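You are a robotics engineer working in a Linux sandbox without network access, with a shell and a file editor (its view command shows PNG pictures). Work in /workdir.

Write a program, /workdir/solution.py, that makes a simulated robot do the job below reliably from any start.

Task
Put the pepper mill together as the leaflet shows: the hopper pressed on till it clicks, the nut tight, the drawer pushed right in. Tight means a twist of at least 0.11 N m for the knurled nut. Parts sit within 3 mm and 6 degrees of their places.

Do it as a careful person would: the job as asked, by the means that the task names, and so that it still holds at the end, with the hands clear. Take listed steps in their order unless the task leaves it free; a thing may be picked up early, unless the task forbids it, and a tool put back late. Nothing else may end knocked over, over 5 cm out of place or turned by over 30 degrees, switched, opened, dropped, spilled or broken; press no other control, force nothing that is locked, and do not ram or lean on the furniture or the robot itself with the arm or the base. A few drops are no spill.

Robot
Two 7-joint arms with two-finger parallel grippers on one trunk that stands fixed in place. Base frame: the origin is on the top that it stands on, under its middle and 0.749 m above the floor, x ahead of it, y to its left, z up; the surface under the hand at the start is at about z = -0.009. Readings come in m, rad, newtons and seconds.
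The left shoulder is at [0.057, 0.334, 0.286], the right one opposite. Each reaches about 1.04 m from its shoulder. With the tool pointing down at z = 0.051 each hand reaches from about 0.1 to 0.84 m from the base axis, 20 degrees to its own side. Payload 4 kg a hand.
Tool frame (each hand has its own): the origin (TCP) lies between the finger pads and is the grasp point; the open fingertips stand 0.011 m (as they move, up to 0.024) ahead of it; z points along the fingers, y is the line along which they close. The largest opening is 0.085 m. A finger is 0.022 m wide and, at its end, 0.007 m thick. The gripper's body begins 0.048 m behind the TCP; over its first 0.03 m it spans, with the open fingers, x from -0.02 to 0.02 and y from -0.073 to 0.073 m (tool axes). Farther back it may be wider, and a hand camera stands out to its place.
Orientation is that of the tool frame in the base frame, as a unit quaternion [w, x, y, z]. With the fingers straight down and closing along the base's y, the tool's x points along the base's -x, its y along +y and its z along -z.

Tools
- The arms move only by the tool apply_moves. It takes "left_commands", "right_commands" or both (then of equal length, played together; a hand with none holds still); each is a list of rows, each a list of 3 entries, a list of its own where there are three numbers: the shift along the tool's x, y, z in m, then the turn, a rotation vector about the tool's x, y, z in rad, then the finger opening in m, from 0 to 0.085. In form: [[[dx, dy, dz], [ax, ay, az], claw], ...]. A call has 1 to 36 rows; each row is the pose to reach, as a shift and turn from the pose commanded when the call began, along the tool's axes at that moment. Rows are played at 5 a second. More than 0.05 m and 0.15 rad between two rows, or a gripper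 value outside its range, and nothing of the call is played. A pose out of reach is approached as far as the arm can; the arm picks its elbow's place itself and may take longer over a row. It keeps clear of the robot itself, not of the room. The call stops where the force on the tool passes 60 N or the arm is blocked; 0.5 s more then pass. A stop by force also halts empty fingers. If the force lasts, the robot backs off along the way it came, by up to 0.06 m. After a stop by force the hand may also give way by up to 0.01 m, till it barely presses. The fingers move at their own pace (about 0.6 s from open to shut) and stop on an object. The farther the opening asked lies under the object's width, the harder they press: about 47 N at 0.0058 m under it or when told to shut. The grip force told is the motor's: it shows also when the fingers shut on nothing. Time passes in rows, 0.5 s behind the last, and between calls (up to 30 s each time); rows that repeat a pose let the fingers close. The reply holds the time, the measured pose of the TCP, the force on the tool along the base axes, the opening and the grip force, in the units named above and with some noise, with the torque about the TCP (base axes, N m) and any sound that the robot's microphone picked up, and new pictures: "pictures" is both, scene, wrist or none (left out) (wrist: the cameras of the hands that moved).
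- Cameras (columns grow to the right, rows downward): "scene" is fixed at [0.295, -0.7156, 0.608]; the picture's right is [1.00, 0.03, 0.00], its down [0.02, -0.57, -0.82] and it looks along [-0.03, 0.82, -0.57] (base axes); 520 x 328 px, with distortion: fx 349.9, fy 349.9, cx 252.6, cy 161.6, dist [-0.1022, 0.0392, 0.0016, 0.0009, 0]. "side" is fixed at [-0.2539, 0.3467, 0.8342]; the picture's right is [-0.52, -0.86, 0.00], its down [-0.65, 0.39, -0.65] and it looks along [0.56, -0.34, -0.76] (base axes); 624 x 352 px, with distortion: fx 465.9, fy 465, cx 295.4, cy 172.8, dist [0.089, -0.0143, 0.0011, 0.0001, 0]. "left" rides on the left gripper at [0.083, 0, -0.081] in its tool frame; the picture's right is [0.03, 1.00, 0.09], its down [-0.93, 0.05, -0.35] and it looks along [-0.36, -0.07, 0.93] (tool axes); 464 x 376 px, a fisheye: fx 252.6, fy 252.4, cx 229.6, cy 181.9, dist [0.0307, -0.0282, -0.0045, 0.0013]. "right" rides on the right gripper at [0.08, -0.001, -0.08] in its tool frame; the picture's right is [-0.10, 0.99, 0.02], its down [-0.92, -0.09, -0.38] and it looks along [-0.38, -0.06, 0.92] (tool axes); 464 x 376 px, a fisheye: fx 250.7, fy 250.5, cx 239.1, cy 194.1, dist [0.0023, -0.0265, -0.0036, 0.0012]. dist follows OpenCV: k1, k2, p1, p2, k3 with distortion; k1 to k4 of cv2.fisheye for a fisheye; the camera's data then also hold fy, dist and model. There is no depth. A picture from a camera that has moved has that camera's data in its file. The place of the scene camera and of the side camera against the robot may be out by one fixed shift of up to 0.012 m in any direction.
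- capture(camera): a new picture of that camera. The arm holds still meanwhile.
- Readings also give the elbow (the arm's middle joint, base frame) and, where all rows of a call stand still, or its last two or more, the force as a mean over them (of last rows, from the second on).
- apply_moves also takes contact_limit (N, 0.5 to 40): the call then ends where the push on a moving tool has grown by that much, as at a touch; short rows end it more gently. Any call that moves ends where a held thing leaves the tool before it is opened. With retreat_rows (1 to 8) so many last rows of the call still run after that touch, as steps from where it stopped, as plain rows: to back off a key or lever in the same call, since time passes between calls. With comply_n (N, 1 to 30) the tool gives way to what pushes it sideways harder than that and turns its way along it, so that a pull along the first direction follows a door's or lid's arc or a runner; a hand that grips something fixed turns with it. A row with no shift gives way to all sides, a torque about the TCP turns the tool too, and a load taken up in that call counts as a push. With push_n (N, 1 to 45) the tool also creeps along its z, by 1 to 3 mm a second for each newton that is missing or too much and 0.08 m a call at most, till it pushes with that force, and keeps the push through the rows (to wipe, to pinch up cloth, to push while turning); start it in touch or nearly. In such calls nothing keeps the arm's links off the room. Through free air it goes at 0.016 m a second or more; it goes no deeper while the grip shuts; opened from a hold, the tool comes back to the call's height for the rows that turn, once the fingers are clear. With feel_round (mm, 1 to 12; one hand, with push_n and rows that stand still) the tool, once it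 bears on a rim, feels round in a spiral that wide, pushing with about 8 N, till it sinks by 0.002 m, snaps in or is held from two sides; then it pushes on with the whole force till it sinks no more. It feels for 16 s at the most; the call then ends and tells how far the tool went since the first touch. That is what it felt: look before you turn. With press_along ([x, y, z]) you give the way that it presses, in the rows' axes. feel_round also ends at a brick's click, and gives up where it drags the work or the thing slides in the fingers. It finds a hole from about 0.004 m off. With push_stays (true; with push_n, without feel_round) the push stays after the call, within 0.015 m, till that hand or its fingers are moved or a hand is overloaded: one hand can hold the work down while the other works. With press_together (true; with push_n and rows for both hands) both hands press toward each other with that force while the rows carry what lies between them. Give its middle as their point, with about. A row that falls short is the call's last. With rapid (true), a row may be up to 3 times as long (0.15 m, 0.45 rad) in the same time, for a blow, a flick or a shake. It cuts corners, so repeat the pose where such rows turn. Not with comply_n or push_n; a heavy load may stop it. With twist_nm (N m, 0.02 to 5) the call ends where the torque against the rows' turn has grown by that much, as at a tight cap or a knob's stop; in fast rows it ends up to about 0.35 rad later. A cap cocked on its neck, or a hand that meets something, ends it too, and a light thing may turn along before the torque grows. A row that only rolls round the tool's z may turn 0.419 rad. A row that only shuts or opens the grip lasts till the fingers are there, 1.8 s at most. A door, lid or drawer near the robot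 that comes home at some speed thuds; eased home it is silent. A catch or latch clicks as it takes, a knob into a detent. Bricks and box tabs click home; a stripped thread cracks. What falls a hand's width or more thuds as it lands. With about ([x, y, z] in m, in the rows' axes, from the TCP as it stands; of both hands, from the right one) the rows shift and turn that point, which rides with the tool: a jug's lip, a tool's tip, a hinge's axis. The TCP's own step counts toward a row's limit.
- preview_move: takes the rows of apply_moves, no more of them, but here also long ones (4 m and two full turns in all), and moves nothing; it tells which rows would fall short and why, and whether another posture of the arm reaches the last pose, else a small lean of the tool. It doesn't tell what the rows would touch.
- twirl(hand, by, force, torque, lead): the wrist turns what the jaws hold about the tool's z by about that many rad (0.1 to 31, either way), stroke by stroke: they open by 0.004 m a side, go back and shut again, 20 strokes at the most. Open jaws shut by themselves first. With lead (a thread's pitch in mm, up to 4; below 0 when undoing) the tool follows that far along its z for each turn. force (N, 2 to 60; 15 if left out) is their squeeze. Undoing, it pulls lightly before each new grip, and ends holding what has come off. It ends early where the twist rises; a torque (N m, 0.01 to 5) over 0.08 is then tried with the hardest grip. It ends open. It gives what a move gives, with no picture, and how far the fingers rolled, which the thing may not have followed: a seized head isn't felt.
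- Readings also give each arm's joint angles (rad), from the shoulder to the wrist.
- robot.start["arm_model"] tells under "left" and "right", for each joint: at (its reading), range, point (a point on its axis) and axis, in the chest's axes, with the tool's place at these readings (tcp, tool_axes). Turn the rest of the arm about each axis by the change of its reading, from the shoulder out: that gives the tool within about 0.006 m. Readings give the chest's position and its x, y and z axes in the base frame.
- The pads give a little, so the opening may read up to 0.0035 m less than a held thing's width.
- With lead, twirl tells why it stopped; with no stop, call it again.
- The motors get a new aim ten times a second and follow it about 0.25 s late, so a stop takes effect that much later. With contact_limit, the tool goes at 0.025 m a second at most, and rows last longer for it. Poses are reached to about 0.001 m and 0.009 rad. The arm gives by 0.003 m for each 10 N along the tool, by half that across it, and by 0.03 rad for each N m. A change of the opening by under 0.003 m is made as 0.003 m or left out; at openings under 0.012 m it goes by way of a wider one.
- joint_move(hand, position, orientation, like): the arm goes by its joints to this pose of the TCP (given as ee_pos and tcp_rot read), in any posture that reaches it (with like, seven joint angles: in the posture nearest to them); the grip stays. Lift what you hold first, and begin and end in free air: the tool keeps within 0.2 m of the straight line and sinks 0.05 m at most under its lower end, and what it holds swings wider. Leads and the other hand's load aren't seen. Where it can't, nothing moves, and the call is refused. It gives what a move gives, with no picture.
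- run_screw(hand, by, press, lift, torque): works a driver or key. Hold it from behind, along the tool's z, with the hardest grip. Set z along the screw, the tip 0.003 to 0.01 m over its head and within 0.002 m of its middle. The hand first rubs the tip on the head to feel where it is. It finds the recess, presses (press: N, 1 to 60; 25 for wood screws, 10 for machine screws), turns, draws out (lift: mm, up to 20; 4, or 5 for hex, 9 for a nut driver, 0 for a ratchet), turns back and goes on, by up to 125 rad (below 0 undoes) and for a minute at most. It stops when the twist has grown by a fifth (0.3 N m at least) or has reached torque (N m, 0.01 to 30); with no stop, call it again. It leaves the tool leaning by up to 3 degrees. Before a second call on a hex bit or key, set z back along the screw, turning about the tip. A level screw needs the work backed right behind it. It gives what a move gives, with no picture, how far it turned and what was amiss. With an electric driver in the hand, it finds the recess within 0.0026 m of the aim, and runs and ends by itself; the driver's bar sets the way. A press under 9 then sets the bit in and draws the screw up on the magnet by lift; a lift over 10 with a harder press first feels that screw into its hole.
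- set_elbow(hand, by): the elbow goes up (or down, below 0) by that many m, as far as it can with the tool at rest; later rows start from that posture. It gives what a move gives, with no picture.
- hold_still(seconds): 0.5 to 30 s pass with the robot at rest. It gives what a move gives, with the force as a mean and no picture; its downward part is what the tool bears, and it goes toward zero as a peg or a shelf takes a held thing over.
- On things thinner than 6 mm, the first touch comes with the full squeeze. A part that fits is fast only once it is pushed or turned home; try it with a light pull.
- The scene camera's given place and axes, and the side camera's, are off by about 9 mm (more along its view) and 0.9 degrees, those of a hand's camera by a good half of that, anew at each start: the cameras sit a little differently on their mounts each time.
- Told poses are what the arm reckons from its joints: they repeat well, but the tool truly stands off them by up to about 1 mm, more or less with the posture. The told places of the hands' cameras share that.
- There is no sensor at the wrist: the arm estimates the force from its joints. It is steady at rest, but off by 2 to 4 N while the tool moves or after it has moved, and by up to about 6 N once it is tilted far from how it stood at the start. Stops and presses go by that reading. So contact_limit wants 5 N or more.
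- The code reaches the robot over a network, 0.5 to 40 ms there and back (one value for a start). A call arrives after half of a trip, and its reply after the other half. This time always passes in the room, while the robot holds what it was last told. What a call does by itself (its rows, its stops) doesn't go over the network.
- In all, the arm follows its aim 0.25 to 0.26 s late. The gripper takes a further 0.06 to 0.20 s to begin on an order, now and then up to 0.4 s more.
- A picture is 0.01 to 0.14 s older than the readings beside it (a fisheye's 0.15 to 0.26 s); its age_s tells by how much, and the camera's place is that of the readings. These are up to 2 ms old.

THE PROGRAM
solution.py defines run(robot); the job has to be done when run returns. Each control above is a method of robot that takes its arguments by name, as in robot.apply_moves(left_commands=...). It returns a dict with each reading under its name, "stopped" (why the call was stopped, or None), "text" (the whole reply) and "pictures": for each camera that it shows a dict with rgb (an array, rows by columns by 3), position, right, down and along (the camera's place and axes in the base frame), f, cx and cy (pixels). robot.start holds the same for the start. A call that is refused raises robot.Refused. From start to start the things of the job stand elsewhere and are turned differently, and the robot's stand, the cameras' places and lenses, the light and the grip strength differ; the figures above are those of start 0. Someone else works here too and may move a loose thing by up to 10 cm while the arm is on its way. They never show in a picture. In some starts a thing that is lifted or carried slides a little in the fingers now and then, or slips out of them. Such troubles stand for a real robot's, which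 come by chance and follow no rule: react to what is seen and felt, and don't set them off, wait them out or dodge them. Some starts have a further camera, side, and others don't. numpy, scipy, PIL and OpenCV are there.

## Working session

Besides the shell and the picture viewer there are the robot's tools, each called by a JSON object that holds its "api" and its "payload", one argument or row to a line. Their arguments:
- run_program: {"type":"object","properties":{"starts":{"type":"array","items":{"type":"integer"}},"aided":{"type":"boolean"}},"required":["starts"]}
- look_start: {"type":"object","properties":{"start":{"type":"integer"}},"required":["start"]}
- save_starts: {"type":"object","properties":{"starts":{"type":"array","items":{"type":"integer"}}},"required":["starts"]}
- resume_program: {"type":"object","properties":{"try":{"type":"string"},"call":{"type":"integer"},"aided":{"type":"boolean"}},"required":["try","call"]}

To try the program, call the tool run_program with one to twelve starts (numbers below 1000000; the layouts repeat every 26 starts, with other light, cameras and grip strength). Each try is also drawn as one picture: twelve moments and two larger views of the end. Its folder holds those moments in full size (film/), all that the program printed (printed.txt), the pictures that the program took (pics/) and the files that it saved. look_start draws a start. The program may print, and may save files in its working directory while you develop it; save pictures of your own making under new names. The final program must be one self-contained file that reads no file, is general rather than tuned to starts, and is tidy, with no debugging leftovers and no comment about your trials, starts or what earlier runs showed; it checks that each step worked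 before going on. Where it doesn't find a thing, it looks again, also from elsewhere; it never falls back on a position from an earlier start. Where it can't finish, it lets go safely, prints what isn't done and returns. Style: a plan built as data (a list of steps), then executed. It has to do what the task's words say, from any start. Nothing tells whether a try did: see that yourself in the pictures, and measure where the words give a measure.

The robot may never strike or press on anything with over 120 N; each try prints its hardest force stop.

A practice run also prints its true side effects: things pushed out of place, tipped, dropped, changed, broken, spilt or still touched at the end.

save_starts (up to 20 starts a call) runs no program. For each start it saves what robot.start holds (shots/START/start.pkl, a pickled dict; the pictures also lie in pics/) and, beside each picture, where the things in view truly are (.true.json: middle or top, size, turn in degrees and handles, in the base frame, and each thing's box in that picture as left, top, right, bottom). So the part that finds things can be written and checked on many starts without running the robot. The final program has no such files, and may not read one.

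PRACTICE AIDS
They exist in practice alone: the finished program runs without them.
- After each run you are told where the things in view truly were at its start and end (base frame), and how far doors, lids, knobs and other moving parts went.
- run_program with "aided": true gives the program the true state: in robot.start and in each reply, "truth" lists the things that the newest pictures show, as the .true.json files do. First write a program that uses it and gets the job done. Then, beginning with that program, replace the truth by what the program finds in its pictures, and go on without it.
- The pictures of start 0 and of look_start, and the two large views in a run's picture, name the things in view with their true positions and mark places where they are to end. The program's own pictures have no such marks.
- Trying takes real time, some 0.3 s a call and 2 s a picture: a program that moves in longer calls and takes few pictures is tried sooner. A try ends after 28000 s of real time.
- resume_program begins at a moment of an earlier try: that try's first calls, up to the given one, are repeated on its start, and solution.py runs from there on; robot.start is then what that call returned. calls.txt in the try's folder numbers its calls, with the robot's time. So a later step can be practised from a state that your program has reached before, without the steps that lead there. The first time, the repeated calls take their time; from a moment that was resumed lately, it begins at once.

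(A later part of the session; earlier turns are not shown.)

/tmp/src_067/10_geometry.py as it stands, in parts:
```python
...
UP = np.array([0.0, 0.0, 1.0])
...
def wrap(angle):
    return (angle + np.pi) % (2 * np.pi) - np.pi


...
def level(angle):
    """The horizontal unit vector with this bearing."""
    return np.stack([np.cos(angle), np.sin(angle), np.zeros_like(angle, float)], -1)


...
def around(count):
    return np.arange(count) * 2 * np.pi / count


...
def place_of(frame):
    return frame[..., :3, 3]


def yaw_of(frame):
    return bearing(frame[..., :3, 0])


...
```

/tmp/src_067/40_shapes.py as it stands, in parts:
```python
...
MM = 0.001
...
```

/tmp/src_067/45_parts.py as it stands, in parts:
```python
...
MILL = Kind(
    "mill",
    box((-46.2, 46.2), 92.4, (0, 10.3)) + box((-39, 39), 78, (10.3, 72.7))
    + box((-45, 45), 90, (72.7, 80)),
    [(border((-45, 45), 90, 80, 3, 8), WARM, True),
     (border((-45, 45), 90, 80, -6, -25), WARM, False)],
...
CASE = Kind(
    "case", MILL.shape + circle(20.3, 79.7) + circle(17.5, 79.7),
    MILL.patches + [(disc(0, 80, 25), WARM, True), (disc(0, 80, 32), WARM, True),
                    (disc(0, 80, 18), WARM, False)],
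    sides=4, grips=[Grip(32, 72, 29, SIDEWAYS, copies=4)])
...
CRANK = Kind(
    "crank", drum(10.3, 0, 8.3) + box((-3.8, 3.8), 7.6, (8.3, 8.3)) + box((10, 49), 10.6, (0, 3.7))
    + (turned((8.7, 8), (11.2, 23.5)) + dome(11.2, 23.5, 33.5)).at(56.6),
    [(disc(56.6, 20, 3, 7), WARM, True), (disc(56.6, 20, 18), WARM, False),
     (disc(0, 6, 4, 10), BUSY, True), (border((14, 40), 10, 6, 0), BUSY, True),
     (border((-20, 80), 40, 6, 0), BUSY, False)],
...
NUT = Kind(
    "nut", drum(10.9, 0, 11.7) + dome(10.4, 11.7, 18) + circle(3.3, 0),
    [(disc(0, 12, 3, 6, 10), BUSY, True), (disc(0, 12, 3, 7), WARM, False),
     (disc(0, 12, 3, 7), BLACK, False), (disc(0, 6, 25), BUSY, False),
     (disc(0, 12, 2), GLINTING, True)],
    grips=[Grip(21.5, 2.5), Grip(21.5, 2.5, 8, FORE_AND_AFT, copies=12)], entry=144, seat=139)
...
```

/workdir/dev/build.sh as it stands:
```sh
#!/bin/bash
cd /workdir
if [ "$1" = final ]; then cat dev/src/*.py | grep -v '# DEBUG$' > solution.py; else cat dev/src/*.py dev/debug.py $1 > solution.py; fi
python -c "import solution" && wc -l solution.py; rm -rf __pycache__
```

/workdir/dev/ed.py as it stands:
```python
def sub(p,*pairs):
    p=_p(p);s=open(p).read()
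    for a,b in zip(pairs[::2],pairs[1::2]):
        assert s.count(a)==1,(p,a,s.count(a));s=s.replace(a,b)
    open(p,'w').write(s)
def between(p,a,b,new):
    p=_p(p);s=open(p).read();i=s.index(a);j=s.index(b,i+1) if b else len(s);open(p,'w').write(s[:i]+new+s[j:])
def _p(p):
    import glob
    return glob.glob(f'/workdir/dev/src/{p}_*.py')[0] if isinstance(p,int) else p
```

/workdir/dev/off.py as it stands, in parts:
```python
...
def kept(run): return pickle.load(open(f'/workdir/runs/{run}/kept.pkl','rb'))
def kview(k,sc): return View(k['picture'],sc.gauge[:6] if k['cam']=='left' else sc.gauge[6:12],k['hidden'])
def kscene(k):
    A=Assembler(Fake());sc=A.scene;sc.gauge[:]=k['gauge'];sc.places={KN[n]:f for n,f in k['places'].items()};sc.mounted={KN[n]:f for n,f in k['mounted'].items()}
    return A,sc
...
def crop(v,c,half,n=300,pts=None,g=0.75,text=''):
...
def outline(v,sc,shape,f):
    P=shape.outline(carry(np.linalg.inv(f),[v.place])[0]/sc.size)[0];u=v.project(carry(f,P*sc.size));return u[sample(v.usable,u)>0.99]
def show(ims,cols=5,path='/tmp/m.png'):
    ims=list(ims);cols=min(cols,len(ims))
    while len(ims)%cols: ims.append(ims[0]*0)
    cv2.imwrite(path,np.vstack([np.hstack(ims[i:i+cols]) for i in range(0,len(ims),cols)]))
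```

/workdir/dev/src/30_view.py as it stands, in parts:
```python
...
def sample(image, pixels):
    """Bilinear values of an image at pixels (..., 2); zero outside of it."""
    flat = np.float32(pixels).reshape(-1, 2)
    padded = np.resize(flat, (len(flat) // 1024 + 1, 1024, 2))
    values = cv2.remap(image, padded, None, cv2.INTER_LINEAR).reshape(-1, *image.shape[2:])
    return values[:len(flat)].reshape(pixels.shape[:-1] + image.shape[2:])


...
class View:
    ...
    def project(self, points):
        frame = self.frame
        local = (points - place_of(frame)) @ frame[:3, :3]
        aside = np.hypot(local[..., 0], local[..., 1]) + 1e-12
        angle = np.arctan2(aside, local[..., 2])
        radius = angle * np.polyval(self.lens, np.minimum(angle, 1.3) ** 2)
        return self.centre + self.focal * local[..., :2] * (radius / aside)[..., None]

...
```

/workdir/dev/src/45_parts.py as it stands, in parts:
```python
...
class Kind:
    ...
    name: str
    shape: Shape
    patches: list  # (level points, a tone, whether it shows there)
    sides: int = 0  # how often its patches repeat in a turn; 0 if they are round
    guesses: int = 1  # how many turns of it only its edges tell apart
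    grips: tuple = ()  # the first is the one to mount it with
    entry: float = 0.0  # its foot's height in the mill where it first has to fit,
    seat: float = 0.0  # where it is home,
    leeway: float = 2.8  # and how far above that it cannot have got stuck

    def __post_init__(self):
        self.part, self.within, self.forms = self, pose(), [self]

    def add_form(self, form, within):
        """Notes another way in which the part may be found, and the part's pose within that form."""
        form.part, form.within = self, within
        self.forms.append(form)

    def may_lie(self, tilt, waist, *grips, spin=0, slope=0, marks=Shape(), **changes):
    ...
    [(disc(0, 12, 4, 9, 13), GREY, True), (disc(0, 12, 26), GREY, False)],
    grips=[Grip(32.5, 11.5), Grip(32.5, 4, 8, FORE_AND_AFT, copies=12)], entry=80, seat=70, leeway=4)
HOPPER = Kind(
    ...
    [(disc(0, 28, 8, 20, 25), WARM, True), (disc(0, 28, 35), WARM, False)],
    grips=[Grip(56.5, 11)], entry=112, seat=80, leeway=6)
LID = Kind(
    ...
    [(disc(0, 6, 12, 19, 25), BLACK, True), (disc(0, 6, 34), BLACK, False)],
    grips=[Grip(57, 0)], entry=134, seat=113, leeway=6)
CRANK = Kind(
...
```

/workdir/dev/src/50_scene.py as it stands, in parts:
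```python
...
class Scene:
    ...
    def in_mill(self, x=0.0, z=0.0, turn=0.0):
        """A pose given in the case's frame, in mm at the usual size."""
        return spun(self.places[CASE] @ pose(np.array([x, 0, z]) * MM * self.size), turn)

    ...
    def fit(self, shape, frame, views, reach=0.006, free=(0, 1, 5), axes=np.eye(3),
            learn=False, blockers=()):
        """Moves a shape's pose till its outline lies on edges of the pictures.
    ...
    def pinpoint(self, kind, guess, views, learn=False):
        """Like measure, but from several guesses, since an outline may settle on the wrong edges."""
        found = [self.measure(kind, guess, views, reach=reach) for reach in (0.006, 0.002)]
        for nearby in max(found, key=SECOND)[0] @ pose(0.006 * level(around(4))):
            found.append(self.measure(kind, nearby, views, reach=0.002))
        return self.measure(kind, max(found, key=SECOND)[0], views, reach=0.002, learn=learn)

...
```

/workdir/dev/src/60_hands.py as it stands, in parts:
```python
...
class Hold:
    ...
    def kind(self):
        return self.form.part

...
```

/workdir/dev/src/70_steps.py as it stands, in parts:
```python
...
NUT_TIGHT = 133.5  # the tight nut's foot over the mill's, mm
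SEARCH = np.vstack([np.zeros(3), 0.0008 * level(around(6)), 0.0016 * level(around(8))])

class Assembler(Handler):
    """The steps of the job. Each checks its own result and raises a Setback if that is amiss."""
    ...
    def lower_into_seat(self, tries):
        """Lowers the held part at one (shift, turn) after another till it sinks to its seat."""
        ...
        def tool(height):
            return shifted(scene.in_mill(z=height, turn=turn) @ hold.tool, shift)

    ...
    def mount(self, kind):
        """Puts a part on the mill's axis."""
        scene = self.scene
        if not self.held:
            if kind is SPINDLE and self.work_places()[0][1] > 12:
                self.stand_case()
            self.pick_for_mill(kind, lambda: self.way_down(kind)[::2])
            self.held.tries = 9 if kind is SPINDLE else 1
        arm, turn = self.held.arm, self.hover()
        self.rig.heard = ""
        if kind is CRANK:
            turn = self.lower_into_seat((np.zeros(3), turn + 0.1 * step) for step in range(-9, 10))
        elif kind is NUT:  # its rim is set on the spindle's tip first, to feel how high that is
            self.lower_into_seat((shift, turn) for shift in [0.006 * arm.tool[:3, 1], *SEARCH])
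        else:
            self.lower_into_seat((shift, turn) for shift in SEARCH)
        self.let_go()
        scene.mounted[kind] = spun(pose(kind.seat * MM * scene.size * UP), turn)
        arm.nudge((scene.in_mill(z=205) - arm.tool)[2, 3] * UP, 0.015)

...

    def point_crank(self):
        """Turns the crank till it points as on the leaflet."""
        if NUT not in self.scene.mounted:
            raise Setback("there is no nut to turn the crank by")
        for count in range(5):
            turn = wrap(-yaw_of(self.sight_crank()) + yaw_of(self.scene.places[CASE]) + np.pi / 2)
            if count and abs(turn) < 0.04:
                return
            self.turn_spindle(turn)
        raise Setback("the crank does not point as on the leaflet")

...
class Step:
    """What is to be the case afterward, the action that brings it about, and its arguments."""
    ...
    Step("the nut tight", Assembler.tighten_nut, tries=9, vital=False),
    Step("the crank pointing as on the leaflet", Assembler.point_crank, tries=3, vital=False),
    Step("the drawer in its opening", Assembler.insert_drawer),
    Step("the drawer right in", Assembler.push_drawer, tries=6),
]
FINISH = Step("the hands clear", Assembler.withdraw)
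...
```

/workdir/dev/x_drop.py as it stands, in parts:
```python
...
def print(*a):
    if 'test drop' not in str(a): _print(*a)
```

View /tmp/m.png

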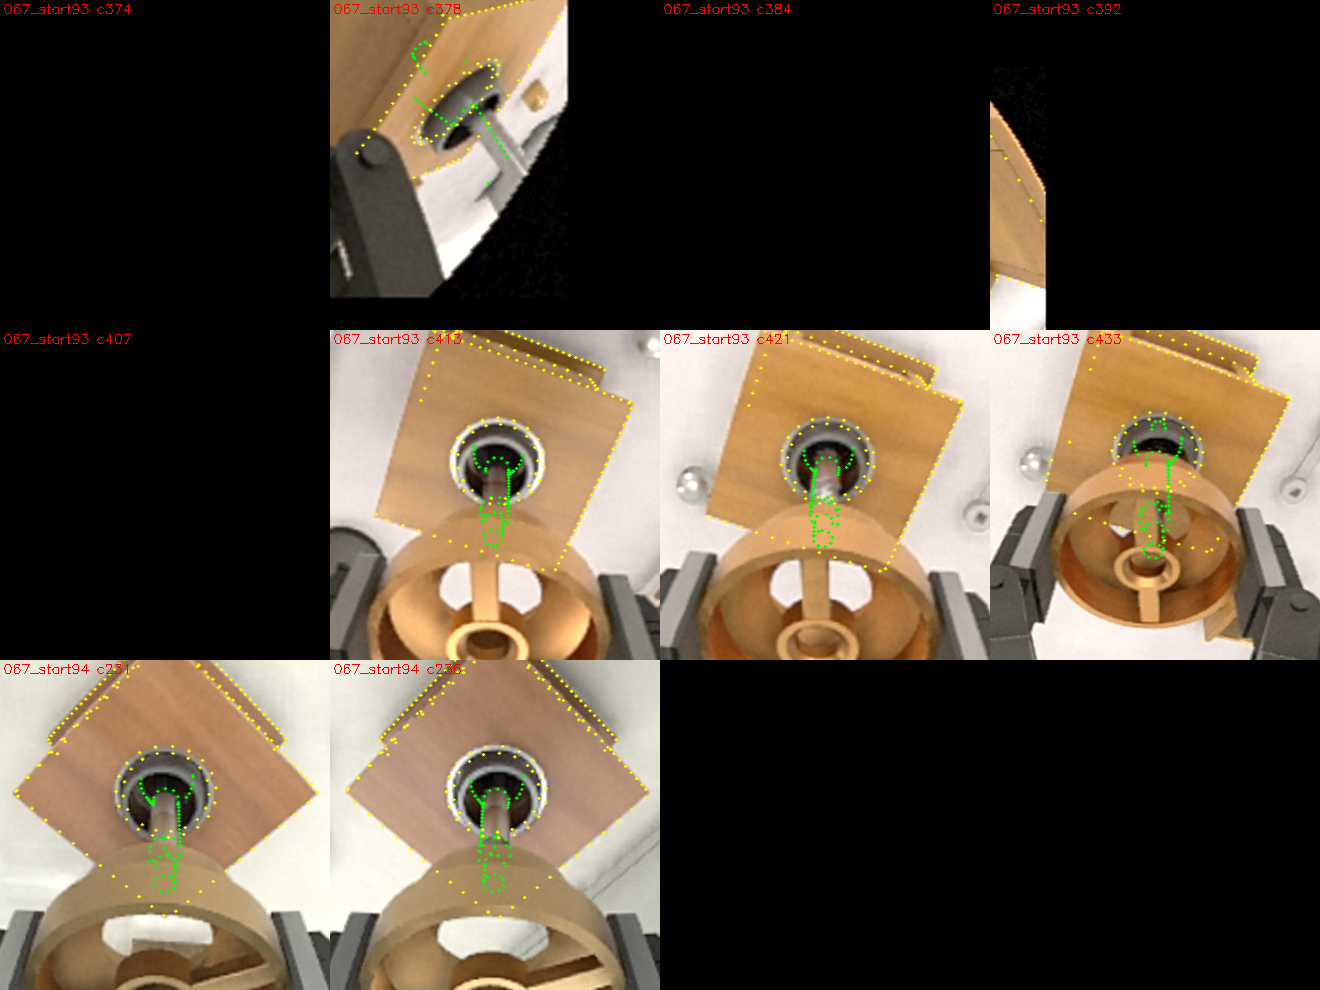

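```bash
cd /workdir && python - <<'E'
exec(open('dev/ed.py').read())
sub(45,'''    leeway: float = 2.8  # and how far above that it cannot have got stuck
''','''    leeway: float = 2.8  # and how far above that it cannot have got stuck
    play: float = 0.8  # how far off the axis it still goes in
''','entry=80, seat=70, leeway=4)','entry=80, seat=70, leeway=4, play=1.2)',
'entry=112, seat=80, leeway=6)','entry=117, seat=80, leeway=6, play=1.8)','entry=134, seat=113, leeway=6)','entry=134, seat=113, leeway=6, play=1.8)')
sub(70,'SEARCH = np.vstack([np.zeros(3), 0.0008 * level(around(6)), 0.0016 * level(around(8))])','SEARCH = np.vstack([np.zeros(3), level(around(6)), 2 * level(around(8))]) * MM',
'''        elif kind is NUT:  # its rim is set on the spindle's tip first, to feel how high that is
            self.lower_into_seat((shift, turn) for shift in [0.006 * arm.tool[:3, 1], *SEARCH])
        else:
            self.lower_into_seat((shift, turn) for shift in SEARCH)
''','''        else:  # the nut's rim is set on the spindle's tip first, to feel how high that is
            shifts = [0.006 * arm.tool[:3, 1]] * (kind is NUT) + list(kind.play * SEARCH)
            self.lower_into_seat((shift, turn) for shift in shifts)
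''')
E
cat > /tmp/a.py <<'E'
exec(open('/workdir/dev/off.py').read())
ims=[]
run='067_start96'
for k in [k for k in kept(run) if k['call']>830]:
    A,sc=kscene(k);v=kview(k,sc);f,s=sc.pinpoint(CASE,sc.places[CASE],[v]);sc.places[CASE]=f
    g=sc.in_mill(z=125,turn=np.pi/2)
    if sample(v.usable,v.project(place_of(g)))<1: continue
    c,s2=sc.fit(CRANK.shape,g,[v],0.008,free=(5,))
    print(k['call'],np.degrees([yaw_of(f),yaw_of(c),wrap(yaw_of(c)-yaw_of(g))]),round(s,2),round(s2,2))
    ims.append(crop(v,place_of(f)+0.11*UP,0.1,330,[(outline(v,sc,CRANK.shape,g)[::2],(0,255,0)),(outline(v,sc,MILL.shape,f)[::2],(0,255,255))],text=f"{run} c{k['call']}"))
show(ims,4)
E
python /tmp/a.py 2>&1 | cut -c1-230
```

```text
836 [  92.16 -178.24   -0.4 ] 0.39 0.3
841 [  92.17 -178.37   -0.53] 0.46 0.39
847 [ 92.15 179.71  -2.44] 0.46 0.26
850 [  92.33 -171.94    5.73] 0.49 0.16
892 [  92.14 -176.49    1.37] 0.35 0.05
902 [ 91.25 172.28  -8.97] 0.0 0.14
925 [ 92.11 178.45  -3.66] 0.51 0.28
928 [  92.34 -175.41    2.25] 0.54 0.14
948 [ 92.17 177.58  -4.59] 0.41 0.28
951 [  92.18 -176.47    1.36] 0.59 0.17
```

View /tmp/m.png

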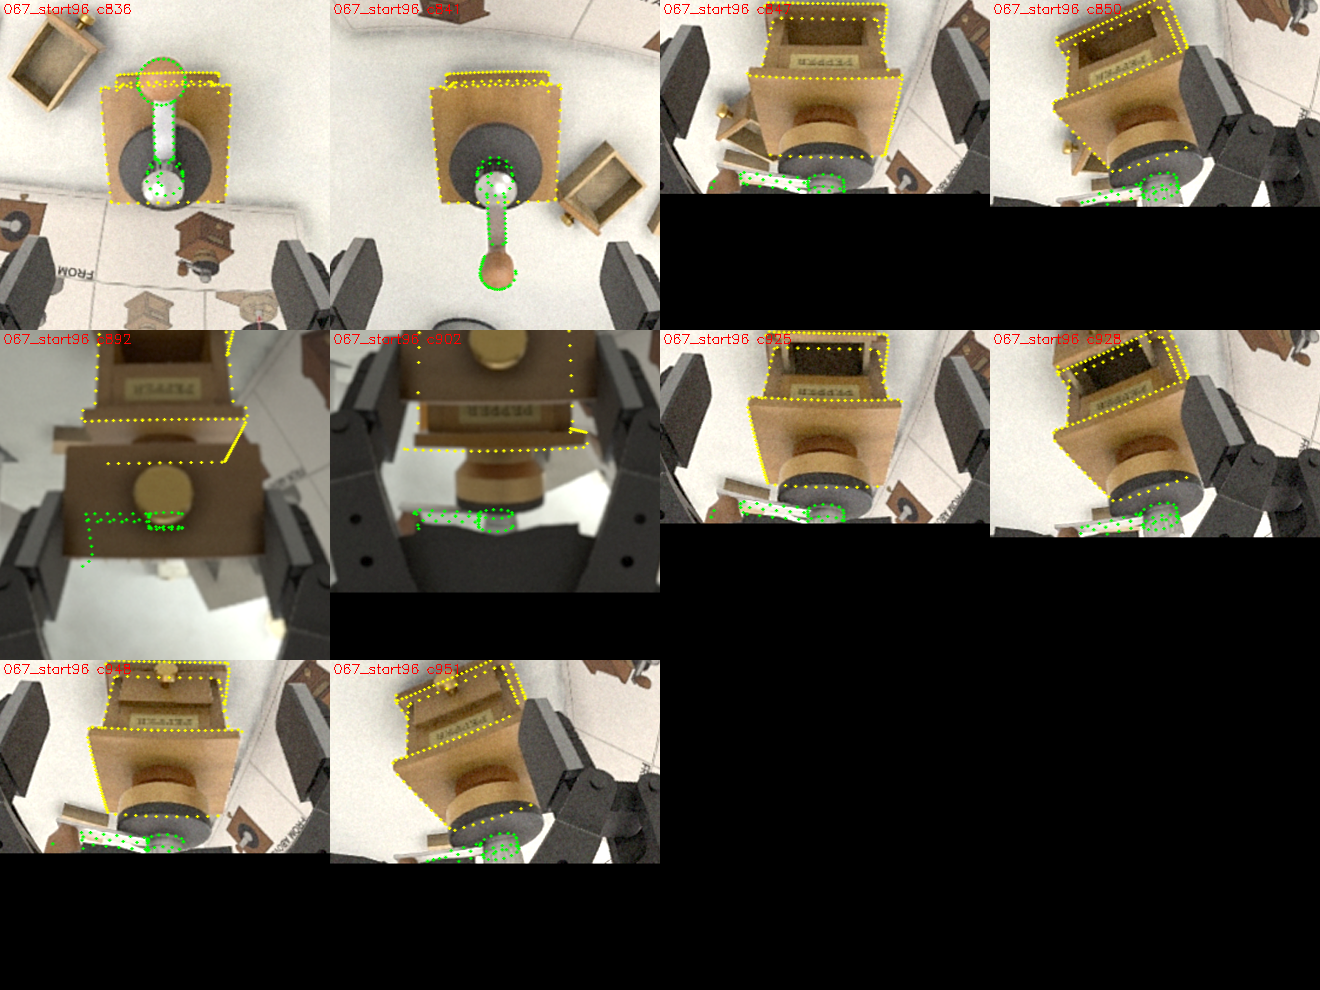

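```bash
cd /workdir && python - <<'E'
exec(open('dev/ed.py').read())
sub(70,'''    def point_crank(self):
        """Turns the crank till it points as on the leaflet."""
''','''    def point_crank(self, at_least):
        """Turns the crank, at least so many times, till it points as on the leaflet."""
''','if count and abs(turn) < 0.04:','if count >= at_least and abs(turn) < 0.04:',
'Assembler.point_crank, tries=3, vital=False),','Assembler.point_crank, (1,), tries=3, vital=False),',
'''    Step("the drawer right in", Assembler.push_drawer, tries=6),
''','''    Step("the drawer right in", Assembler.push_drawer, tries=6, vital=False),
    Step("the crank still pointing that way", Assembler.point_crank, (0,), tries=3),
''')
E
dev/build.sh; rm -rf runs/02[2-9]_* runs/03[0-9]_*
```

```text
2467 solution.py
```

{"api": "run_program", "payload": {
  "starts": [100,101,102,103,104,105,106,107,108,109]
}}

```text
start 100: the program ran to its end; ended at 1354 s after 831 calls; force stops 0; side effects: none; picture: runs/069_start100/film.png
truly, at the start (base frame, m): pepper mill case middle [0.228, 0.045, 0.032], turned 172.0 degrees; grinder spindle middle [0.192, -0.162, 0.044], turned -53.0 degrees; burr ring middle [0.369, 0.096, 0.002], turned 115.0 degrees; hopper lid middle [0.372, -0.085, -0.002], turned 11.0 degrees; crank middle [0.288, -0.249, 0.009], turned -15.0 degrees; pepper drawer middle [0.32, 0.192, 0.01], turned -114.0 degrees; brass hopper middle [0.199, 0.26, 0.009], turned 141.0 degrees; knurled nut middle [0.103, 0.069, 0.001], turned 114.0 degrees; pepper mill leaflet middle [0.56, -0.009, 0.134], turned -90.0 degrees; pillar candle middle [0.366, -0.334, 0.027], turned -45.0 degrees; spindle block middle [0.192, -0.162, 0.002],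 turned -79.0 degrees; brass finial middle [0.289, -0.349, 0.002], turned -49.0 degrees; brass finial middle [0.206, -0.299, 0.002], turned -83.0 degrees; brass finial middle [0.253, -0.381, 0.002], turned -74.0 degrees
truly, at the end (base frame, m): pepper mill case middle [0.232, 0.044, 0.032], turned 168.0 degrees; grinder spindle middle [0.231, 0.044, 0.088], turned 77.0 degrees; burr ring middle [0.232, 0.044, 0.072], turned -157.0 degrees; hopper lid middle [0.232, 0.043, 0.111], turned 80.0 degrees; crank middle [0.202, 0.051, 0.132], turned 166.0 degrees; pepper drawer middle [0.235, 0.059, 0.02], turned 168.0 degrees; brass hopper middle [0.232, 0.044, 0.089], turned -28.0 degrees; knurled nut middle [0.231, 0.044, 0.135], turned 41.0 degrees
the hopper on the case: the hopper has been moved
The pepper mill is put together.

start 101: the program ran to its end; ended at 1360 s after 816 calls; force stops 0; side effects: none; picture: runs/069_start101/film.png
truly, at the start (base frame, m): pepper mill case middle [0.362, -0.243, 0.03], turned 175.0 degrees; grinder spindle middle [0.155, -0.167, 0.042], turned -87.0 degrees; burr ring middle [0.173, 0.273, 0.0], turned 42.0 degrees; hopper lid middle [0.149, -0.056, -0.004], turned -150.0 degrees; crank middle [0.306, -0.01, 0.007], turned -160.0 degrees; pepper drawer middle [0.226, 0.062, 0.008], turned -164.0 degrees; brass hopper middle [0.193, 0.198, 0.007], turned -76.0 degrees; knurled nut middle [0.089, 0.16, -0.001], turned -72.0 degrees; pepper mill leaflet middle [0.543, -0.111, 0.134], turned -91.0 degrees; pillar candle middle [0.275, -0.339, 0.025], turned -70.0 degrees; brass finial middle [0.211, -0.328, 0.0], turned -79.0 degrees; wide pane middle [0.204, -0.456, 0.053], turned 8.0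 degrees; brass finial middle [0.215, -0.382, 0.0], turned -103.0 degrees; brass finial middle [0.159, -0.275, 0.0], turned -68.0 degrees; spindle block middle [0.155, -0.167, 0.001], turned -122.0 degrees
truly, at the end (base frame, m): pepper mill case middle [0.375, -0.247, 0.03], turned 171.0 degrees; grinder spindle middle [0.375, -0.247, 0.085], turned -103.0 degrees; hopper lid middle [0.374, -0.248, 0.107], turned -24.0 degrees; crank middle [0.347, -0.241, 0.128], turned 169.0 degrees; pepper drawer middle [0.378, -0.232, 0.018], turned 171.0 degrees; brass hopper middle [0.375, -0.247, 0.085], turned -5.0 degrees; knurled nut middle [0.375, -0.247, 0.13], turned -59.0 degrees
The pepper mill is put together.

start 102: the program ran to its end; ended at 1394 s after 815 calls; force stops 0; side effects: none; picture: runs/069_start102/film.png
truly, at the start (base frame, m): pepper mill case middle [0.437, -0.113, 0.031], turned 89.0 degrees; grinder spindle middle [0.443, -0.239, 0.043], turned 88.0 degrees; burr ring middle [0.326, -0.076, 0.001], turned 92.0 degrees; hopper lid middle [0.53, -0.071, -0.003], turned 24.0 degrees; crank middle [0.608, -0.256, 0.008], turned 172.0 degrees; pepper drawer middle [0.319, -0.203, 0.009], turned 64.0 degrees; brass hopper middle [0.041, -0.162, 0.008], turned -81.0 degrees; knurled nut middle [0.266, -0.043, 0.0], turned 29.0 degrees; pepper mill leaflet middle [0.442, 0.195, 0.116], turned 13.0 degrees; pillar candle middle [0.695, -0.009, 0.024], turned 46.0 degrees; brass finial middle [0.716, -0.078, 0.002], turned 57.0 degrees; brass finial middle [0.652, -0.166, 0.002], turned 38.0 degrees; spindle block middle [0.443, -0.239, 0.001], turned 12.0 degrees; brass finial middle [0.733, -0.118, 0.002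], turned -2.0 degrees; wide pane middle [0.802, -0.119, 0.058], turned 90.0 degrees; brass finial middle [0.749, -0.168, 0.002], turned 0.0 degrees
truly, at the end (base frame, m): pepper mill case middle [0.421, -0.115, 0.031], turned 79.0 degrees; grinder spindle middle [0.421, -0.115, 0.086], turned 80.0 degrees; hopper lid middle [0.421, -0.115, 0.108], turned 9.0 degrees; crank middle [0.426, -0.085, 0.129], turned 81.0 degrees; pepper drawer middle [0.436, -0.118, 0.019], turned 79.0 degrees; brass hopper middle [0.421, -0.115, 0.086], turned -65.0 degrees; knurled nut middle [0.421, -0.114, 0.131], turned 171.0 degrees
The pepper mill is put together.

start 103: the program ran to its end; ended at 1678 s after 985 calls; force stops 0; side effects: none; picture: runs/069_start103/film.png
truly, at the start (base frame, m): pepper mill case middle [0.658, -0.007, 0.033], turned 63.0 degrees; grinder spindle middle [0.407, 0.219, 0.045], turned 174.0 degrees; burr ring middle [0.478, 0.158, 0.004], turned -118.0 degrees; hopper lid middle [0.475, 0.065, 0.0], turned 86.0 degrees; crank middle [0.45, -0.053, 0.011], turned 26.0 degrees; pepper drawer middle [0.64, 0.125, 0.012], turned -155.0 degrees; brass hopper middle [0.897, 0.137, 0.011], turned -12.0 degrees; knurled nut middle [0.695, 0.288, 0.003], turned -73.0 degrees; pepper mill leaflet middle [0.546, -0.235, 0.124], turned 176.0 degrees; spindle block middle [0.407, 0.219, 0.005], turned 157.0 degrees; brass finial middle [0.243, 0.162, 0.006], turned 176.0 degrees; brass finial middle [0.244, 0.068, 0.006], turned -170.0 degrees; brass finial middle [0.154, 0.157, 0.006], turned 176.0 degrees; brass finial middle [0.151, 0.107, 0.006], turned 176.0 degrees; wide pane middle [0.09, 0.112, 0.054],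 turned -94.0 degrees; pillar candle middle [0.139, 0.033, 0.026], turned 123.0 degrees
truly, at the end (base frame, m): pepper mill case middle [0.619, -0.041, 0.033], turned 148.0 degrees; grinder spindle middle [0.619, -0.041, 0.087], turned -123.0 degrees; burr ring middle [0.619, -0.041, 0.071], turned -32.0 degrees; hopper lid middle [0.619, -0.041, 0.108], turned 133.0 degrees; crank middle [0.595, -0.026, 0.128], turned 148.0 degrees; pepper drawer middle [0.626, -0.028, 0.022], turned 148.0 degrees; brass hopper middle [0.619, -0.041, 0.087], turned 52.0 degrees; knurled nut middle [0.618, -0.041, 0.131], turned -62.0 degrees
the case in reach of both hands: the part slipped out of the right hand
The pepper mill is put together.

start 104: the program ran to its end; ended at 1696 s after 1048 calls; force stops 0; side effects: none; picture: runs/069_start104/film.png
truly, at the start (base frame, m): pepper mill case middle [0.308, 0.109, 0.03], turned -173.0 degrees; grinder spindle middle [0.193, -0.143, 0.042], turned -69.0 degrees; burr ring middle [0.154, 0.083, 0.0], turned -99.0 degrees; hopper lid middle [0.349, -0.106, -0.004], turned -152.0 degrees; crank middle [0.346, -0.27, 0.007], turned 17.0 degrees; pepper drawer middle [0.212, -0.025, 0.008], turned -124.0 degrees; brass hopper middle [0.241, 0.293, 0.007], turned -116.0 degrees; knurled nut middle [0.065, 0.088, -0.001], turned 94.0 degrees; pepper mill leaflet middle [0.549, -0.056, 0.119], turned -82.0 degrees; spindle block middle [0.193, -0.143, 0.0], turned -84.0 degrees; pillar candle middle [0.329, -0.4, 0.023], turned -47.0 degrees
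truly, at the end (base frame, m): pepper mill case middle [0.32, 0.077, 0.03], turned -108.0 degrees; grinder spindle middle [0.32, 0.077, 0.085], turned 161.0 degrees; burr ring middle [0.32, 0.077, 0.069], turned 74.0 degrees; hopper lid middle [0.32, 0.077, 0.107], turned 4.0 degrees; crank middle [0.311, 0.049, 0.127], turned -109.0 degrees; pepper drawer middle [0.305, 0.082, 0.018], turned -108.0 degrees; brass hopper middle [0.32, 0.077, 0.085], turned -157.0 degrees; knurled nut middle [0.32, 0.076, 0.13], turned 42.0 degrees
the case in reach of both hands: the case has been moved
the hopper on the case: the part slipped out of the right hand
The pepper mill is put together.

start 105: the program ran to its end; ended at 1527 s after 923 calls; force stops 0; side effects: none; picture: runs/069_start105/film.png
truly, at the start (base frame, m): pepper mill case middle [0.128, 0.125, 0.035], turned -134.0 degrees; grinder spindle middle [0.148, -0.064, 0.047], turned -67.0 degrees; burr ring middle [0.24, 0.499, 0.005], turned -100.0 degrees; hopper lid middle [0.315, 0.02, 0.001], turned 100.0 degrees; crank middle [0.221, -0.196, 0.012], turned 151.0 degrees; pepper drawer middle [0.326, 0.149, 0.013], turned 84.0 degrees; brass hopper middle [0.292, 0.292, 0.012], turned -1.0 degrees; knurled nut middle [0.159, 0.209, 0.004], turned 117.0 degrees; pepper mill leaflet middle [0.525, -0.001, 0.139], turned -98.0 degrees; spindle block middle [0.148, -0.064, 0.005], turned -120.0 degrees
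truly, at the end (base frame, m): pepper mill case middle [0.162, 0.08, 0.035], turned 44.0 degrees; grinder spindle middle [0.162, 0.081, 0.092], turned -135.0 degrees; burr ring middle [0.162, 0.08, 0.075], turned -136.0 degrees; hopper lid middle [0.162, 0.08, 0.114], turned 42.0 degrees; crank middle [0.184, 0.102, 0.135], turned 44.0 degrees; pepper drawer middle [0.172, 0.069, 0.023], turned 44.0 degrees; brass hopper middle [0.162, 0.08, 0.092], turned -40.0 degrees; knurled nut middle [0.163, 0.081, 0.138], turned -13.0 degrees
The pepper mill is put together.

start 106: the program ran to its end; ended at 2439 s after 1911 calls; force stops 0; side effects: none; picture: runs/069_start106/film.png
truly, at the start (base frame, m): pepper mill case middle [0.283, -0.009, 0.033], turned -105.0 degrees; grinder spindle middle [0.075, -0.109, 0.046], turned 142.0 degrees; burr ring middle [0.254, 0.22, 0.002], turned 100.0 degrees; hopper lid middle [0.111, 0.092, -0.002], turned -9.0 degrees; crank middle [0.369, -0.259, 0.009], turned 161.0 degrees; pepper drawer middle [0.284, 0.112, 0.011], turned -143.0 degrees; brass hopper middle [0.034, 0.173, 0.009], turned -130.0 degrees; knurled nut middle [0.23, 0.306, 0.001], turned 20.0 degrees; pepper mill leaflet middle [0.521, 0.129, 0.122], turned -70.0 degrees; pillar candle middle [0.366, -0.328, 0.027], turned -31.0 degrees; brass finial middle [0.279, -0.275, 0.002], turned -38.0 degrees; brass finial middle [0.179, -0.244, 0.002], turned -64.0 degrees; wide pane middle [0.241, -0.411, 0.058], turned 4.0 degrees; brass finial middle [0.238, -0.358, 0.002], turned -86.0 degrees; wide pane middle [0.244, -0.456, 0.058], turned 4.0 degrees
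truly, at the end (base frame, m): pepper mill case middle [0.354, -0.046, 0.033], turned -64.0 degrees; grinder spindle middle [0.354, -0.046, 0.091], turned 27.0 degrees; burr ring middle [0.355, -0.046, 0.074], turned -2.0 degrees; hopper lid middle [0.355, -0.046, 0.114], turned -179.0 degrees; crank middle [0.368, -0.074, 0.135], turned -63.0 degrees; pepper drawer middle [0.34, -0.053, 0.021], turned -64.0 degrees; brass hopper middle [0.354, -0.046, 0.091], turned 81.0 degrees; knurled nut middle [0.355, -0.047, 0.138], turned 10.0 degrees
the spindle in the case: the spindle did not go into its seat
the spindle in the case: the spindle did not go into its seat
the spindle in the case: the spindle did not go into its seat
the spindle in the case: the spindle did not go into its seat
the spindle in the case: the spindle did not go into its seat
the spindle in the case: the spindle did not go into its seat
the spindle in the case: the spindle did not go into its seat
the hopper on the case: the part slipped out of the right hand
The pepper mill is put together.

start 107: the program ran to its end; ended at 2078 s after 1288 calls; force stops 0; side effects: none; picture: runs/069_start107/film.png
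truly, at the start (base frame, m): pepper mill case middle [0.246, -0.098, 0.035], turned 106.0 degrees; grinder spindle middle [0.185, -0.241, 0.048], turned -74.0 degrees; burr ring middle [0.36, 0.119, 0.003], turned -75.0 degrees; hopper lid middle [0.378, -0.102, -0.001], turned -26.0 degrees; crank middle [0.288, -0.316, 0.01], turned -179.0 degrees; pepper drawer middle [0.187, 0.015, 0.012], turned -5.0 degrees; brass hopper middle [0.059, 0.149, 0.01], turned -94.0 degrees; knurled nut middle [0.078, -0.06, 0.002], turned 107.0 degrees; pepper mill leaflet middle [0.548, -0.072, 0.132], turned -86.0 degrees; pillar candle middle [0.349, -0.391, 0.028], turned -44.0 degrees; brass finial middle [0.272, -0.387, 0.003], turned -82.0 degrees; brass finial middle [0.277, -0.461, 0.003], turned -85.0 degrees; wide pane middle [0.243, -0.525, 0.051], turned 3.0 degrees; brass finial middle [0.218, -0.398, 0.003], turned -74.0 degrees; brass finial middle [0.227, -0.466, 0.003], turned -85.0 degrees; wide pane middle [0.245, -0.564, 0.051], turned 3.0 degrees
truly, at the end (base frame, m): pepper mill case middle [0.179, -0.094, 0.035], turned 100.0 degrees; grinder spindle middle [0.178, -0.093, 0.094], turned -169.0 degrees; burr ring middle [0.178, -0.093, 0.077], turned -19.0 degrees; hopper lid middle [0.178, -0.093, 0.117], turned -2.0 degrees; crank middle [0.172, -0.062, 0.139], turned 100.0 degrees; pepper drawer middle [0.195, -0.09, 0.022], turned 100.0 degrees; brass hopper middle [0.179, -0.094, 0.094], turned -146.0 degrees; knurled nut middle [0.178, -0.093, 0.142], turned -31.0 degrees
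the case in reach of both hands: the case was not where it had been seen
the lid on the hopper: the part slipped out of the left hand
the nut on the thread: the left hand did not get to its place
the nut on the thread: the right hand touched something too early
the nut on the thread: there is no room to move the nut
the nut on the thread: there is no room to move the nut
The pepper mill is put together.

start 108: the program ran to its end; ended at 2363 s after 1408 calls; force stops 0; side effects: none; picture: runs/069_start108/film.png
truly, at the start (base frame, m): pepper mill case middle [0.381, 0.068, 0.032], turned -160.0 degrees; grinder spindle middle [0.27, -0.152, 0.044], turned 49.0 degrees; burr ring middle [0.38, -0.065, 0.003], turned 122.0 degrees; hopper lid middle [0.134, -0.004, -0.001], turned -107.0 degrees; crank middle [0.231, -0.266, 0.01], turned -63.0 degrees; pepper drawer middle [0.108, 0.115, 0.011], turned -23.0 degrees; brass hopper middle [0.229, 0.368, 0.01], turned 86.0 degrees; knurled nut middle [0.229, 0.085, 0.002], turned 0.0 degrees; pepper mill leaflet middle [0.565, -0.084, 0.136], turned -94.0 degrees; spindle block middle [0.27, -0.152, 0.004], turned -101.0 degrees; brass finial middle [0.305, -0.322, 0.005], turned -77.0 degrees; pillar candle middle [0.354, -0.407, 0.028], turned -81.0 degrees; brass finial middle [0.279, -0.392, 0.005], turned -81.0 degrees; brass finial middle [0.234, -0.38, 0.005], turned -106.0 degrees; brass finial middle [0.18, -0.334, 0.005], turned -35.0 degrees; wide pane middle [0.259, -0.47, 0.055], turned 43.0 degrees
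truly, at the end (base frame, m): pepper mill case middle [0.39, 0.053, 0.032], turned -167.0 degrees; grinder spindle middle [0.389, 0.053, 0.086], turned -167.0 degrees; burr ring middle [0.389, 0.053, 0.07], turned -130.0 degrees; hopper lid middle [0.389, 0.053, 0.107], turned -1.0 degrees; crank middle [0.361, 0.046, 0.127], turned -168.0 degrees; pepper drawer middle [0.387, 0.067, 0.021], turned -167.0 degrees; brass hopper middle [0.39, 0.053, 0.086], turned 88.0 degrees; knurled nut middle [0.389, 0.052, 0.13], turned 71.0 degrees
the crank on the spindle's square: the part slipped out of the left hand
the crank on the spindle's square: the part slipped out of the right hand
the crank on the spindle's square: the part slipped out of the right hand
the crank on the spindle's square: the part slipped out of the right hand
the crank on the spindle's square: the part slipped out of the right hand
the drawer in its opening: the part slipped out of the right hand
the drawer in its opening: the part slipped out of the left hand
The pepper mill is put together.

start 109: the program ran to its end; ended at 1863 s after 1190 calls; force stops 0; side effects: none; picture: runs/069_start109/film.png
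truly, at the start (base frame, m): pepper mill case middle [0.353, -0.203, 0.037], turned 124.0 degrees; grinder spindle middle [0.182, -0.293, 0.049], turned 104.0 degrees; burr ring middle [0.206, -0.093, 0.007], turned 170.0 degrees; hopper lid middle [0.368, -0.321, 0.003], turned -7.0 degrees; crank middle [0.246, -0.189, 0.014], turned -130.0 degrees; pepper drawer middle [0.215, 0.004, 0.015], turned 51.0 degrees; brass hopper middle [0.284, 0.199, 0.014], turned -29.0 degrees; knurled nut middle [0.227, 0.115, 0.006], turned 163.0 degrees; pillar candle middle [0.297, -0.456, 0.028], turned -73.0 degrees; pepper mill leaflet middle [0.543, -0.15, 0.134], turned -92.0 degrees; brass finial middle [0.244, -0.418, 0.007], turned -62.0 degrees; spindle block middle [0.182, -0.293, 0.007], turned -91.0 degrees; brass finial middle [0.188, -0.39, 0.007], turned -88.0 degrees; brass finial middle [0.236, -0.5, 0.007], turned -110.0 degrees; wide pane middle [0.193, -0.565, 0.059], turned 0.0 degrees
truly, at the end (base frame, m): pepper mill case middle [0.341, -0.065, 0.037], turned 166.0 degrees; grinder spindle middle [0.341, -0.065, 0.093], turned 73.0 degrees; burr ring middle [0.341, -0.065, 0.077], turned -101.0 degrees; hopper lid middle [0.341, -0.065, 0.116], turned 62.0 degrees; crank middle [0.312, -0.057, 0.137], turned 164.0 degrees; pepper drawer middle [0.346, -0.05, 0.025], turned 166.0 degrees; brass hopper middle [0.341, -0.065, 0.094], turned 122.0 degrees; knurled nut middle [0.341, -0.065, 0.14], turned 119.0 degrees
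the burr ring in the case: the burr ring has been moved
the crank on the spindle's square: the part slipped out of the left hand
the crank on the spindle's square: the crank has been moved
the crank on the spindle's square: the part slipped out of the left hand
The pepper mill is put together.
```

```bash
cd /workdir && sed -n '/== the spindle in the case/,/== the burr/p' runs/069_start106/log.txt | grep -v "search" | cut -c1-120 | awk '/lower spindle/{n++; if(n%15>3||n%15==0) next} /load spindle/{m++; if(n%15>2) next} {print}' | head -44; grep "lower spindle" runs/069_start106/log.txt | tail -3; echo; sed -n '/== the nut on/,/== the nut tight/p' runs/069_start107/log.txt | grep -v "search\|stripes\|settle" | cut -c1-190 | head -60
```

```text
[152] == the spindle in the case 239.5 152
[152] hold spindle in its block ('left', 0.0, 10, 0.0) 0.0
[162] track spindle in its block 2 0.43 [-0.5   0.48]
[162] hold spindle in its block ('left', 0.0, 10, 0.0) 0.0
[165] track spindle in its block 1 0.48 [0.06 0.23]
[171] grip spindle in its block 9.6 10.2 [-0.31  0.16 -0.61]
[172] bias [-1.5  -0.01 -0.  ]
[173] hover 0.0 0.0 12 0
[177] load spindle -3.3 0.0 0.28 0.28
[184] load spindle -4.7 0.0 0.27 0.26
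[184] track case 1 0.58 [-1.52 -0.07]
[190] lower spindle [0. 0. 0.] 0.0 22.4 [ 0.17 -0.14] [1.2 0.2 1.5]
[197] lower spindle [0.8 0.  0. ] 0.0 22.5 [ 0.47 -0.34] [ 1.3 -0.3  0.7]
[198] load spindle 3.0 0.0 0.25 0.25
[205] lower spindle [0.4  0.69 0.  ] 0.0 22.5 [ 0.27 -0.34] [-0.1  0.   2.4]
[293] !! the spindle did not go into its seat
[293] == the spindle in the case 382.2 293
[294] hover 0.0 0.0 12 0
[301] load spindle -1.6 0.0 0.33 0.32
[308] load spindle 4.8 -0.0 0.25 0.24
[308] track case 1 0.61 [1.1  2.82]
[314] lower spindle [0. 0. 0.] 0.0 25.4 [0.62 0.01] [ 0.8 -0.9  1.7]
[321] lower spindle [0.8 0.  0. ] 0.0 25.5 [ 0.42 -0.49] [ 1.2 -0.3  1.9]
[322] load spindle 0.9 0.0 0.26 0.26
[329] lower spindle [0.4  0.69 0.  ] 0.0 25.3 [ 0.32 -0.18] [1.6 0.9 1.5]
[417] !! the spindle did not go into its seat
[417] == the spindle in the case 496.8 417
[418] hover 0.0 0.0 12 0
[425] load spindle -4.1 0.0 0.33 0.33
[432] load spindle -2.5 -0.0 0.25 0.22
[432] track case 1 0.62 [0.14 1.11]
[438] lower spindle [0. 0. 0.] 0.0 24.4 [ 0.45 -0.08] [ 0.9 -0.3  1.5]
[445] lower spindle [0.8 0.  0. ] 0.0 24.1 [ 0.45 -0.18] [-0.5 -0.8  0.4]
[446] load spindle 6.5 -0.0 0.26 0.25
[453] lower spindle [0.4  0.69 0.  ] 0.0 24.2 [ 0.35 -0.48] [ 0.7 -1.2  1.2]
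[541] !! the spindle did not go into its seat
[541] == the spindle in the case 612.5 541
[541] hover 0.0 0.0 12 0
[548] load spindle -0.0 0.0 0.29 0.29
[555] load spindle -2.4 -0.0 0.3 0.27
[555] track case 1 0.62 [0.26 1.09]
[561] lower spindle [0. 0. 0.] 0.0 24.0 [ 0.67 -0.58] [-0.4  2.3  2.4]
[568] lower spindle [0.8 0.  0. ] 0.0 24.1 [ 0.67 -0.68] [-0.3  1.5  1.2]
[569] load spindle 2.0 0.0 0.25 0.24
[1111] lower spindle [1.13 1.13 0.  ] 0.0 18.2 [-0.11  0.1 ] [0.5 0.6 0.8]
[1118] lower spindle [0.  1.6 0. ] 0.0 18.2 [0.12 0.33] [-0.4  0.9  2.5]
[1126] lower spindle [-1.13  1.13  0.  ] 0.0 9.2 [ 0.38 -0.33] [1.2 0.8 0.9]

[521] == the nut on the thread 737.7 521
[521] hold nut None 14.0
[521] hold nut ('left', 0.6, 21.5, 0.0) 11.19
[533] track nut 2 0.4 [1.08 0.05]
[533] hold nut None 33
[544] track nut 2 0.34 [-0.54  0.61]
[544] shove nut 26.80053966266248 left [0.02 0.02 0.  ]
[583] hold nut None 14.0
[583] hold nut None 33
[601] track nut 2 0.23 [-0.67 -1.21]
[601] shove nut 28.279813642258333 left [-0.02  0.02  0.  ]
[610]   > apply_moves None ['left hand out of reach, approached as far as the arm can']  876.2
[612]   > set_elbow None ['left hand out of reach, approached as far as the arm can']  877.0
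[612]   refused left 0.052 [-0.09  0.11 -0.79 -0.09  0.51  0.33  0.07]
[614]   > set_elbow None ['left hand out of reach, approached as far as the arm can']  877.8
[614]   refused left 0.052 [-0.09  0.11 -0.79 -0.09  0.51  0.33  0.07]
[616]   > apply_moves None ['left hand out of reach, approached as far as the arm can']  890.0
[616]   short [-0.01  0.04  0.02] [-0.02 -0.01  0.  ] [ 6.1  3.6 13. ] (array([-1.75,  0.95,  0.  ,  1.47,  0.39,  1.34, -1.17]), 0.6550242421063581)
[616] !! the left hand did not get to its place
[616] == the nut on the thread 890.0 616
[617] hold nut None 14.0
[617] hold nut None 33
[618]   > apply_moves None ['left hand out of reach, approached as far as the arm can']  894.1
[619]   > apply_moves None ['left hand out of reach, approached as far as the arm can']  894.8
[619]   stray left 0.209 [2.29 1.03 2.46 0.18 0.14 0.1  0.32] [-0.06  0.1   0.62]
[634] track nut 2 0.27 [ 0.32 -0.73]
[634] shove nut 27.145749474695545 right [-0.   -0.03  0.  ]
[682] hold nut None 33
[695] track nut 2 0.39 [ 6.1  -1.04]
[695] shove nut 25.86148554672153 left [0.02 0.02 0.  ]
[737] hold nut None 14.0
[737] hold nut None 33
[749] track nut 2 0.21 [0.67 0.45]
[749] shove nut 33.98343695756885 left [0.02 0.02 0.  ]
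[790] hold nut ('right', 0.6, 21.5, 0.0) 9.82
[809] track nut 2 0.3 [ 3.17 -3.44]
[809] hold nut ('right', 0.45, 21.5, 0.0) 8.47
[815] track nut 1 0.13 [3.86 3.16]
[820] !! the right hand touched something too early
[820] == the nut on the thread 1198.0 820
[821] hold nut None 14.0
[821] hold nut ('right', 0.6, 21.5, 0.0) 7.25
[834] track nut 2 0.26 [-0.33  0.18]
[834] hold nut None 33
[853] track nut 2 0.29 [2.26 0.69]
[853] shove nut 50.0 None None
[853] !! there is no room to move the nut
[853] == the nut on the thread 1248.1 853
[853] hold nut None 33
[863] track nut 2 0.3 [ 2.52 -0.83]
[863] shove nut 50.0 None None
[863] !! there is no room to move the nut
[863] == the nut on the thread 1261.6 863
[863] hold nut None 14.0
[863] hold nut ('right', 0.6, 21.5, 0.0) 7.11
[880] track nut 2 0.32 [-1.68 -0.99]
[880] hold nut ('right', 0.6, 21.5, 0.0) 7.43
[886] track nut 1 0.12 [3.6  9.99]
[892] grip nut 22.0 22.4 [-0.63  0.69  0.12]
[893] bias [-1.5 -1.5  1.5]
```

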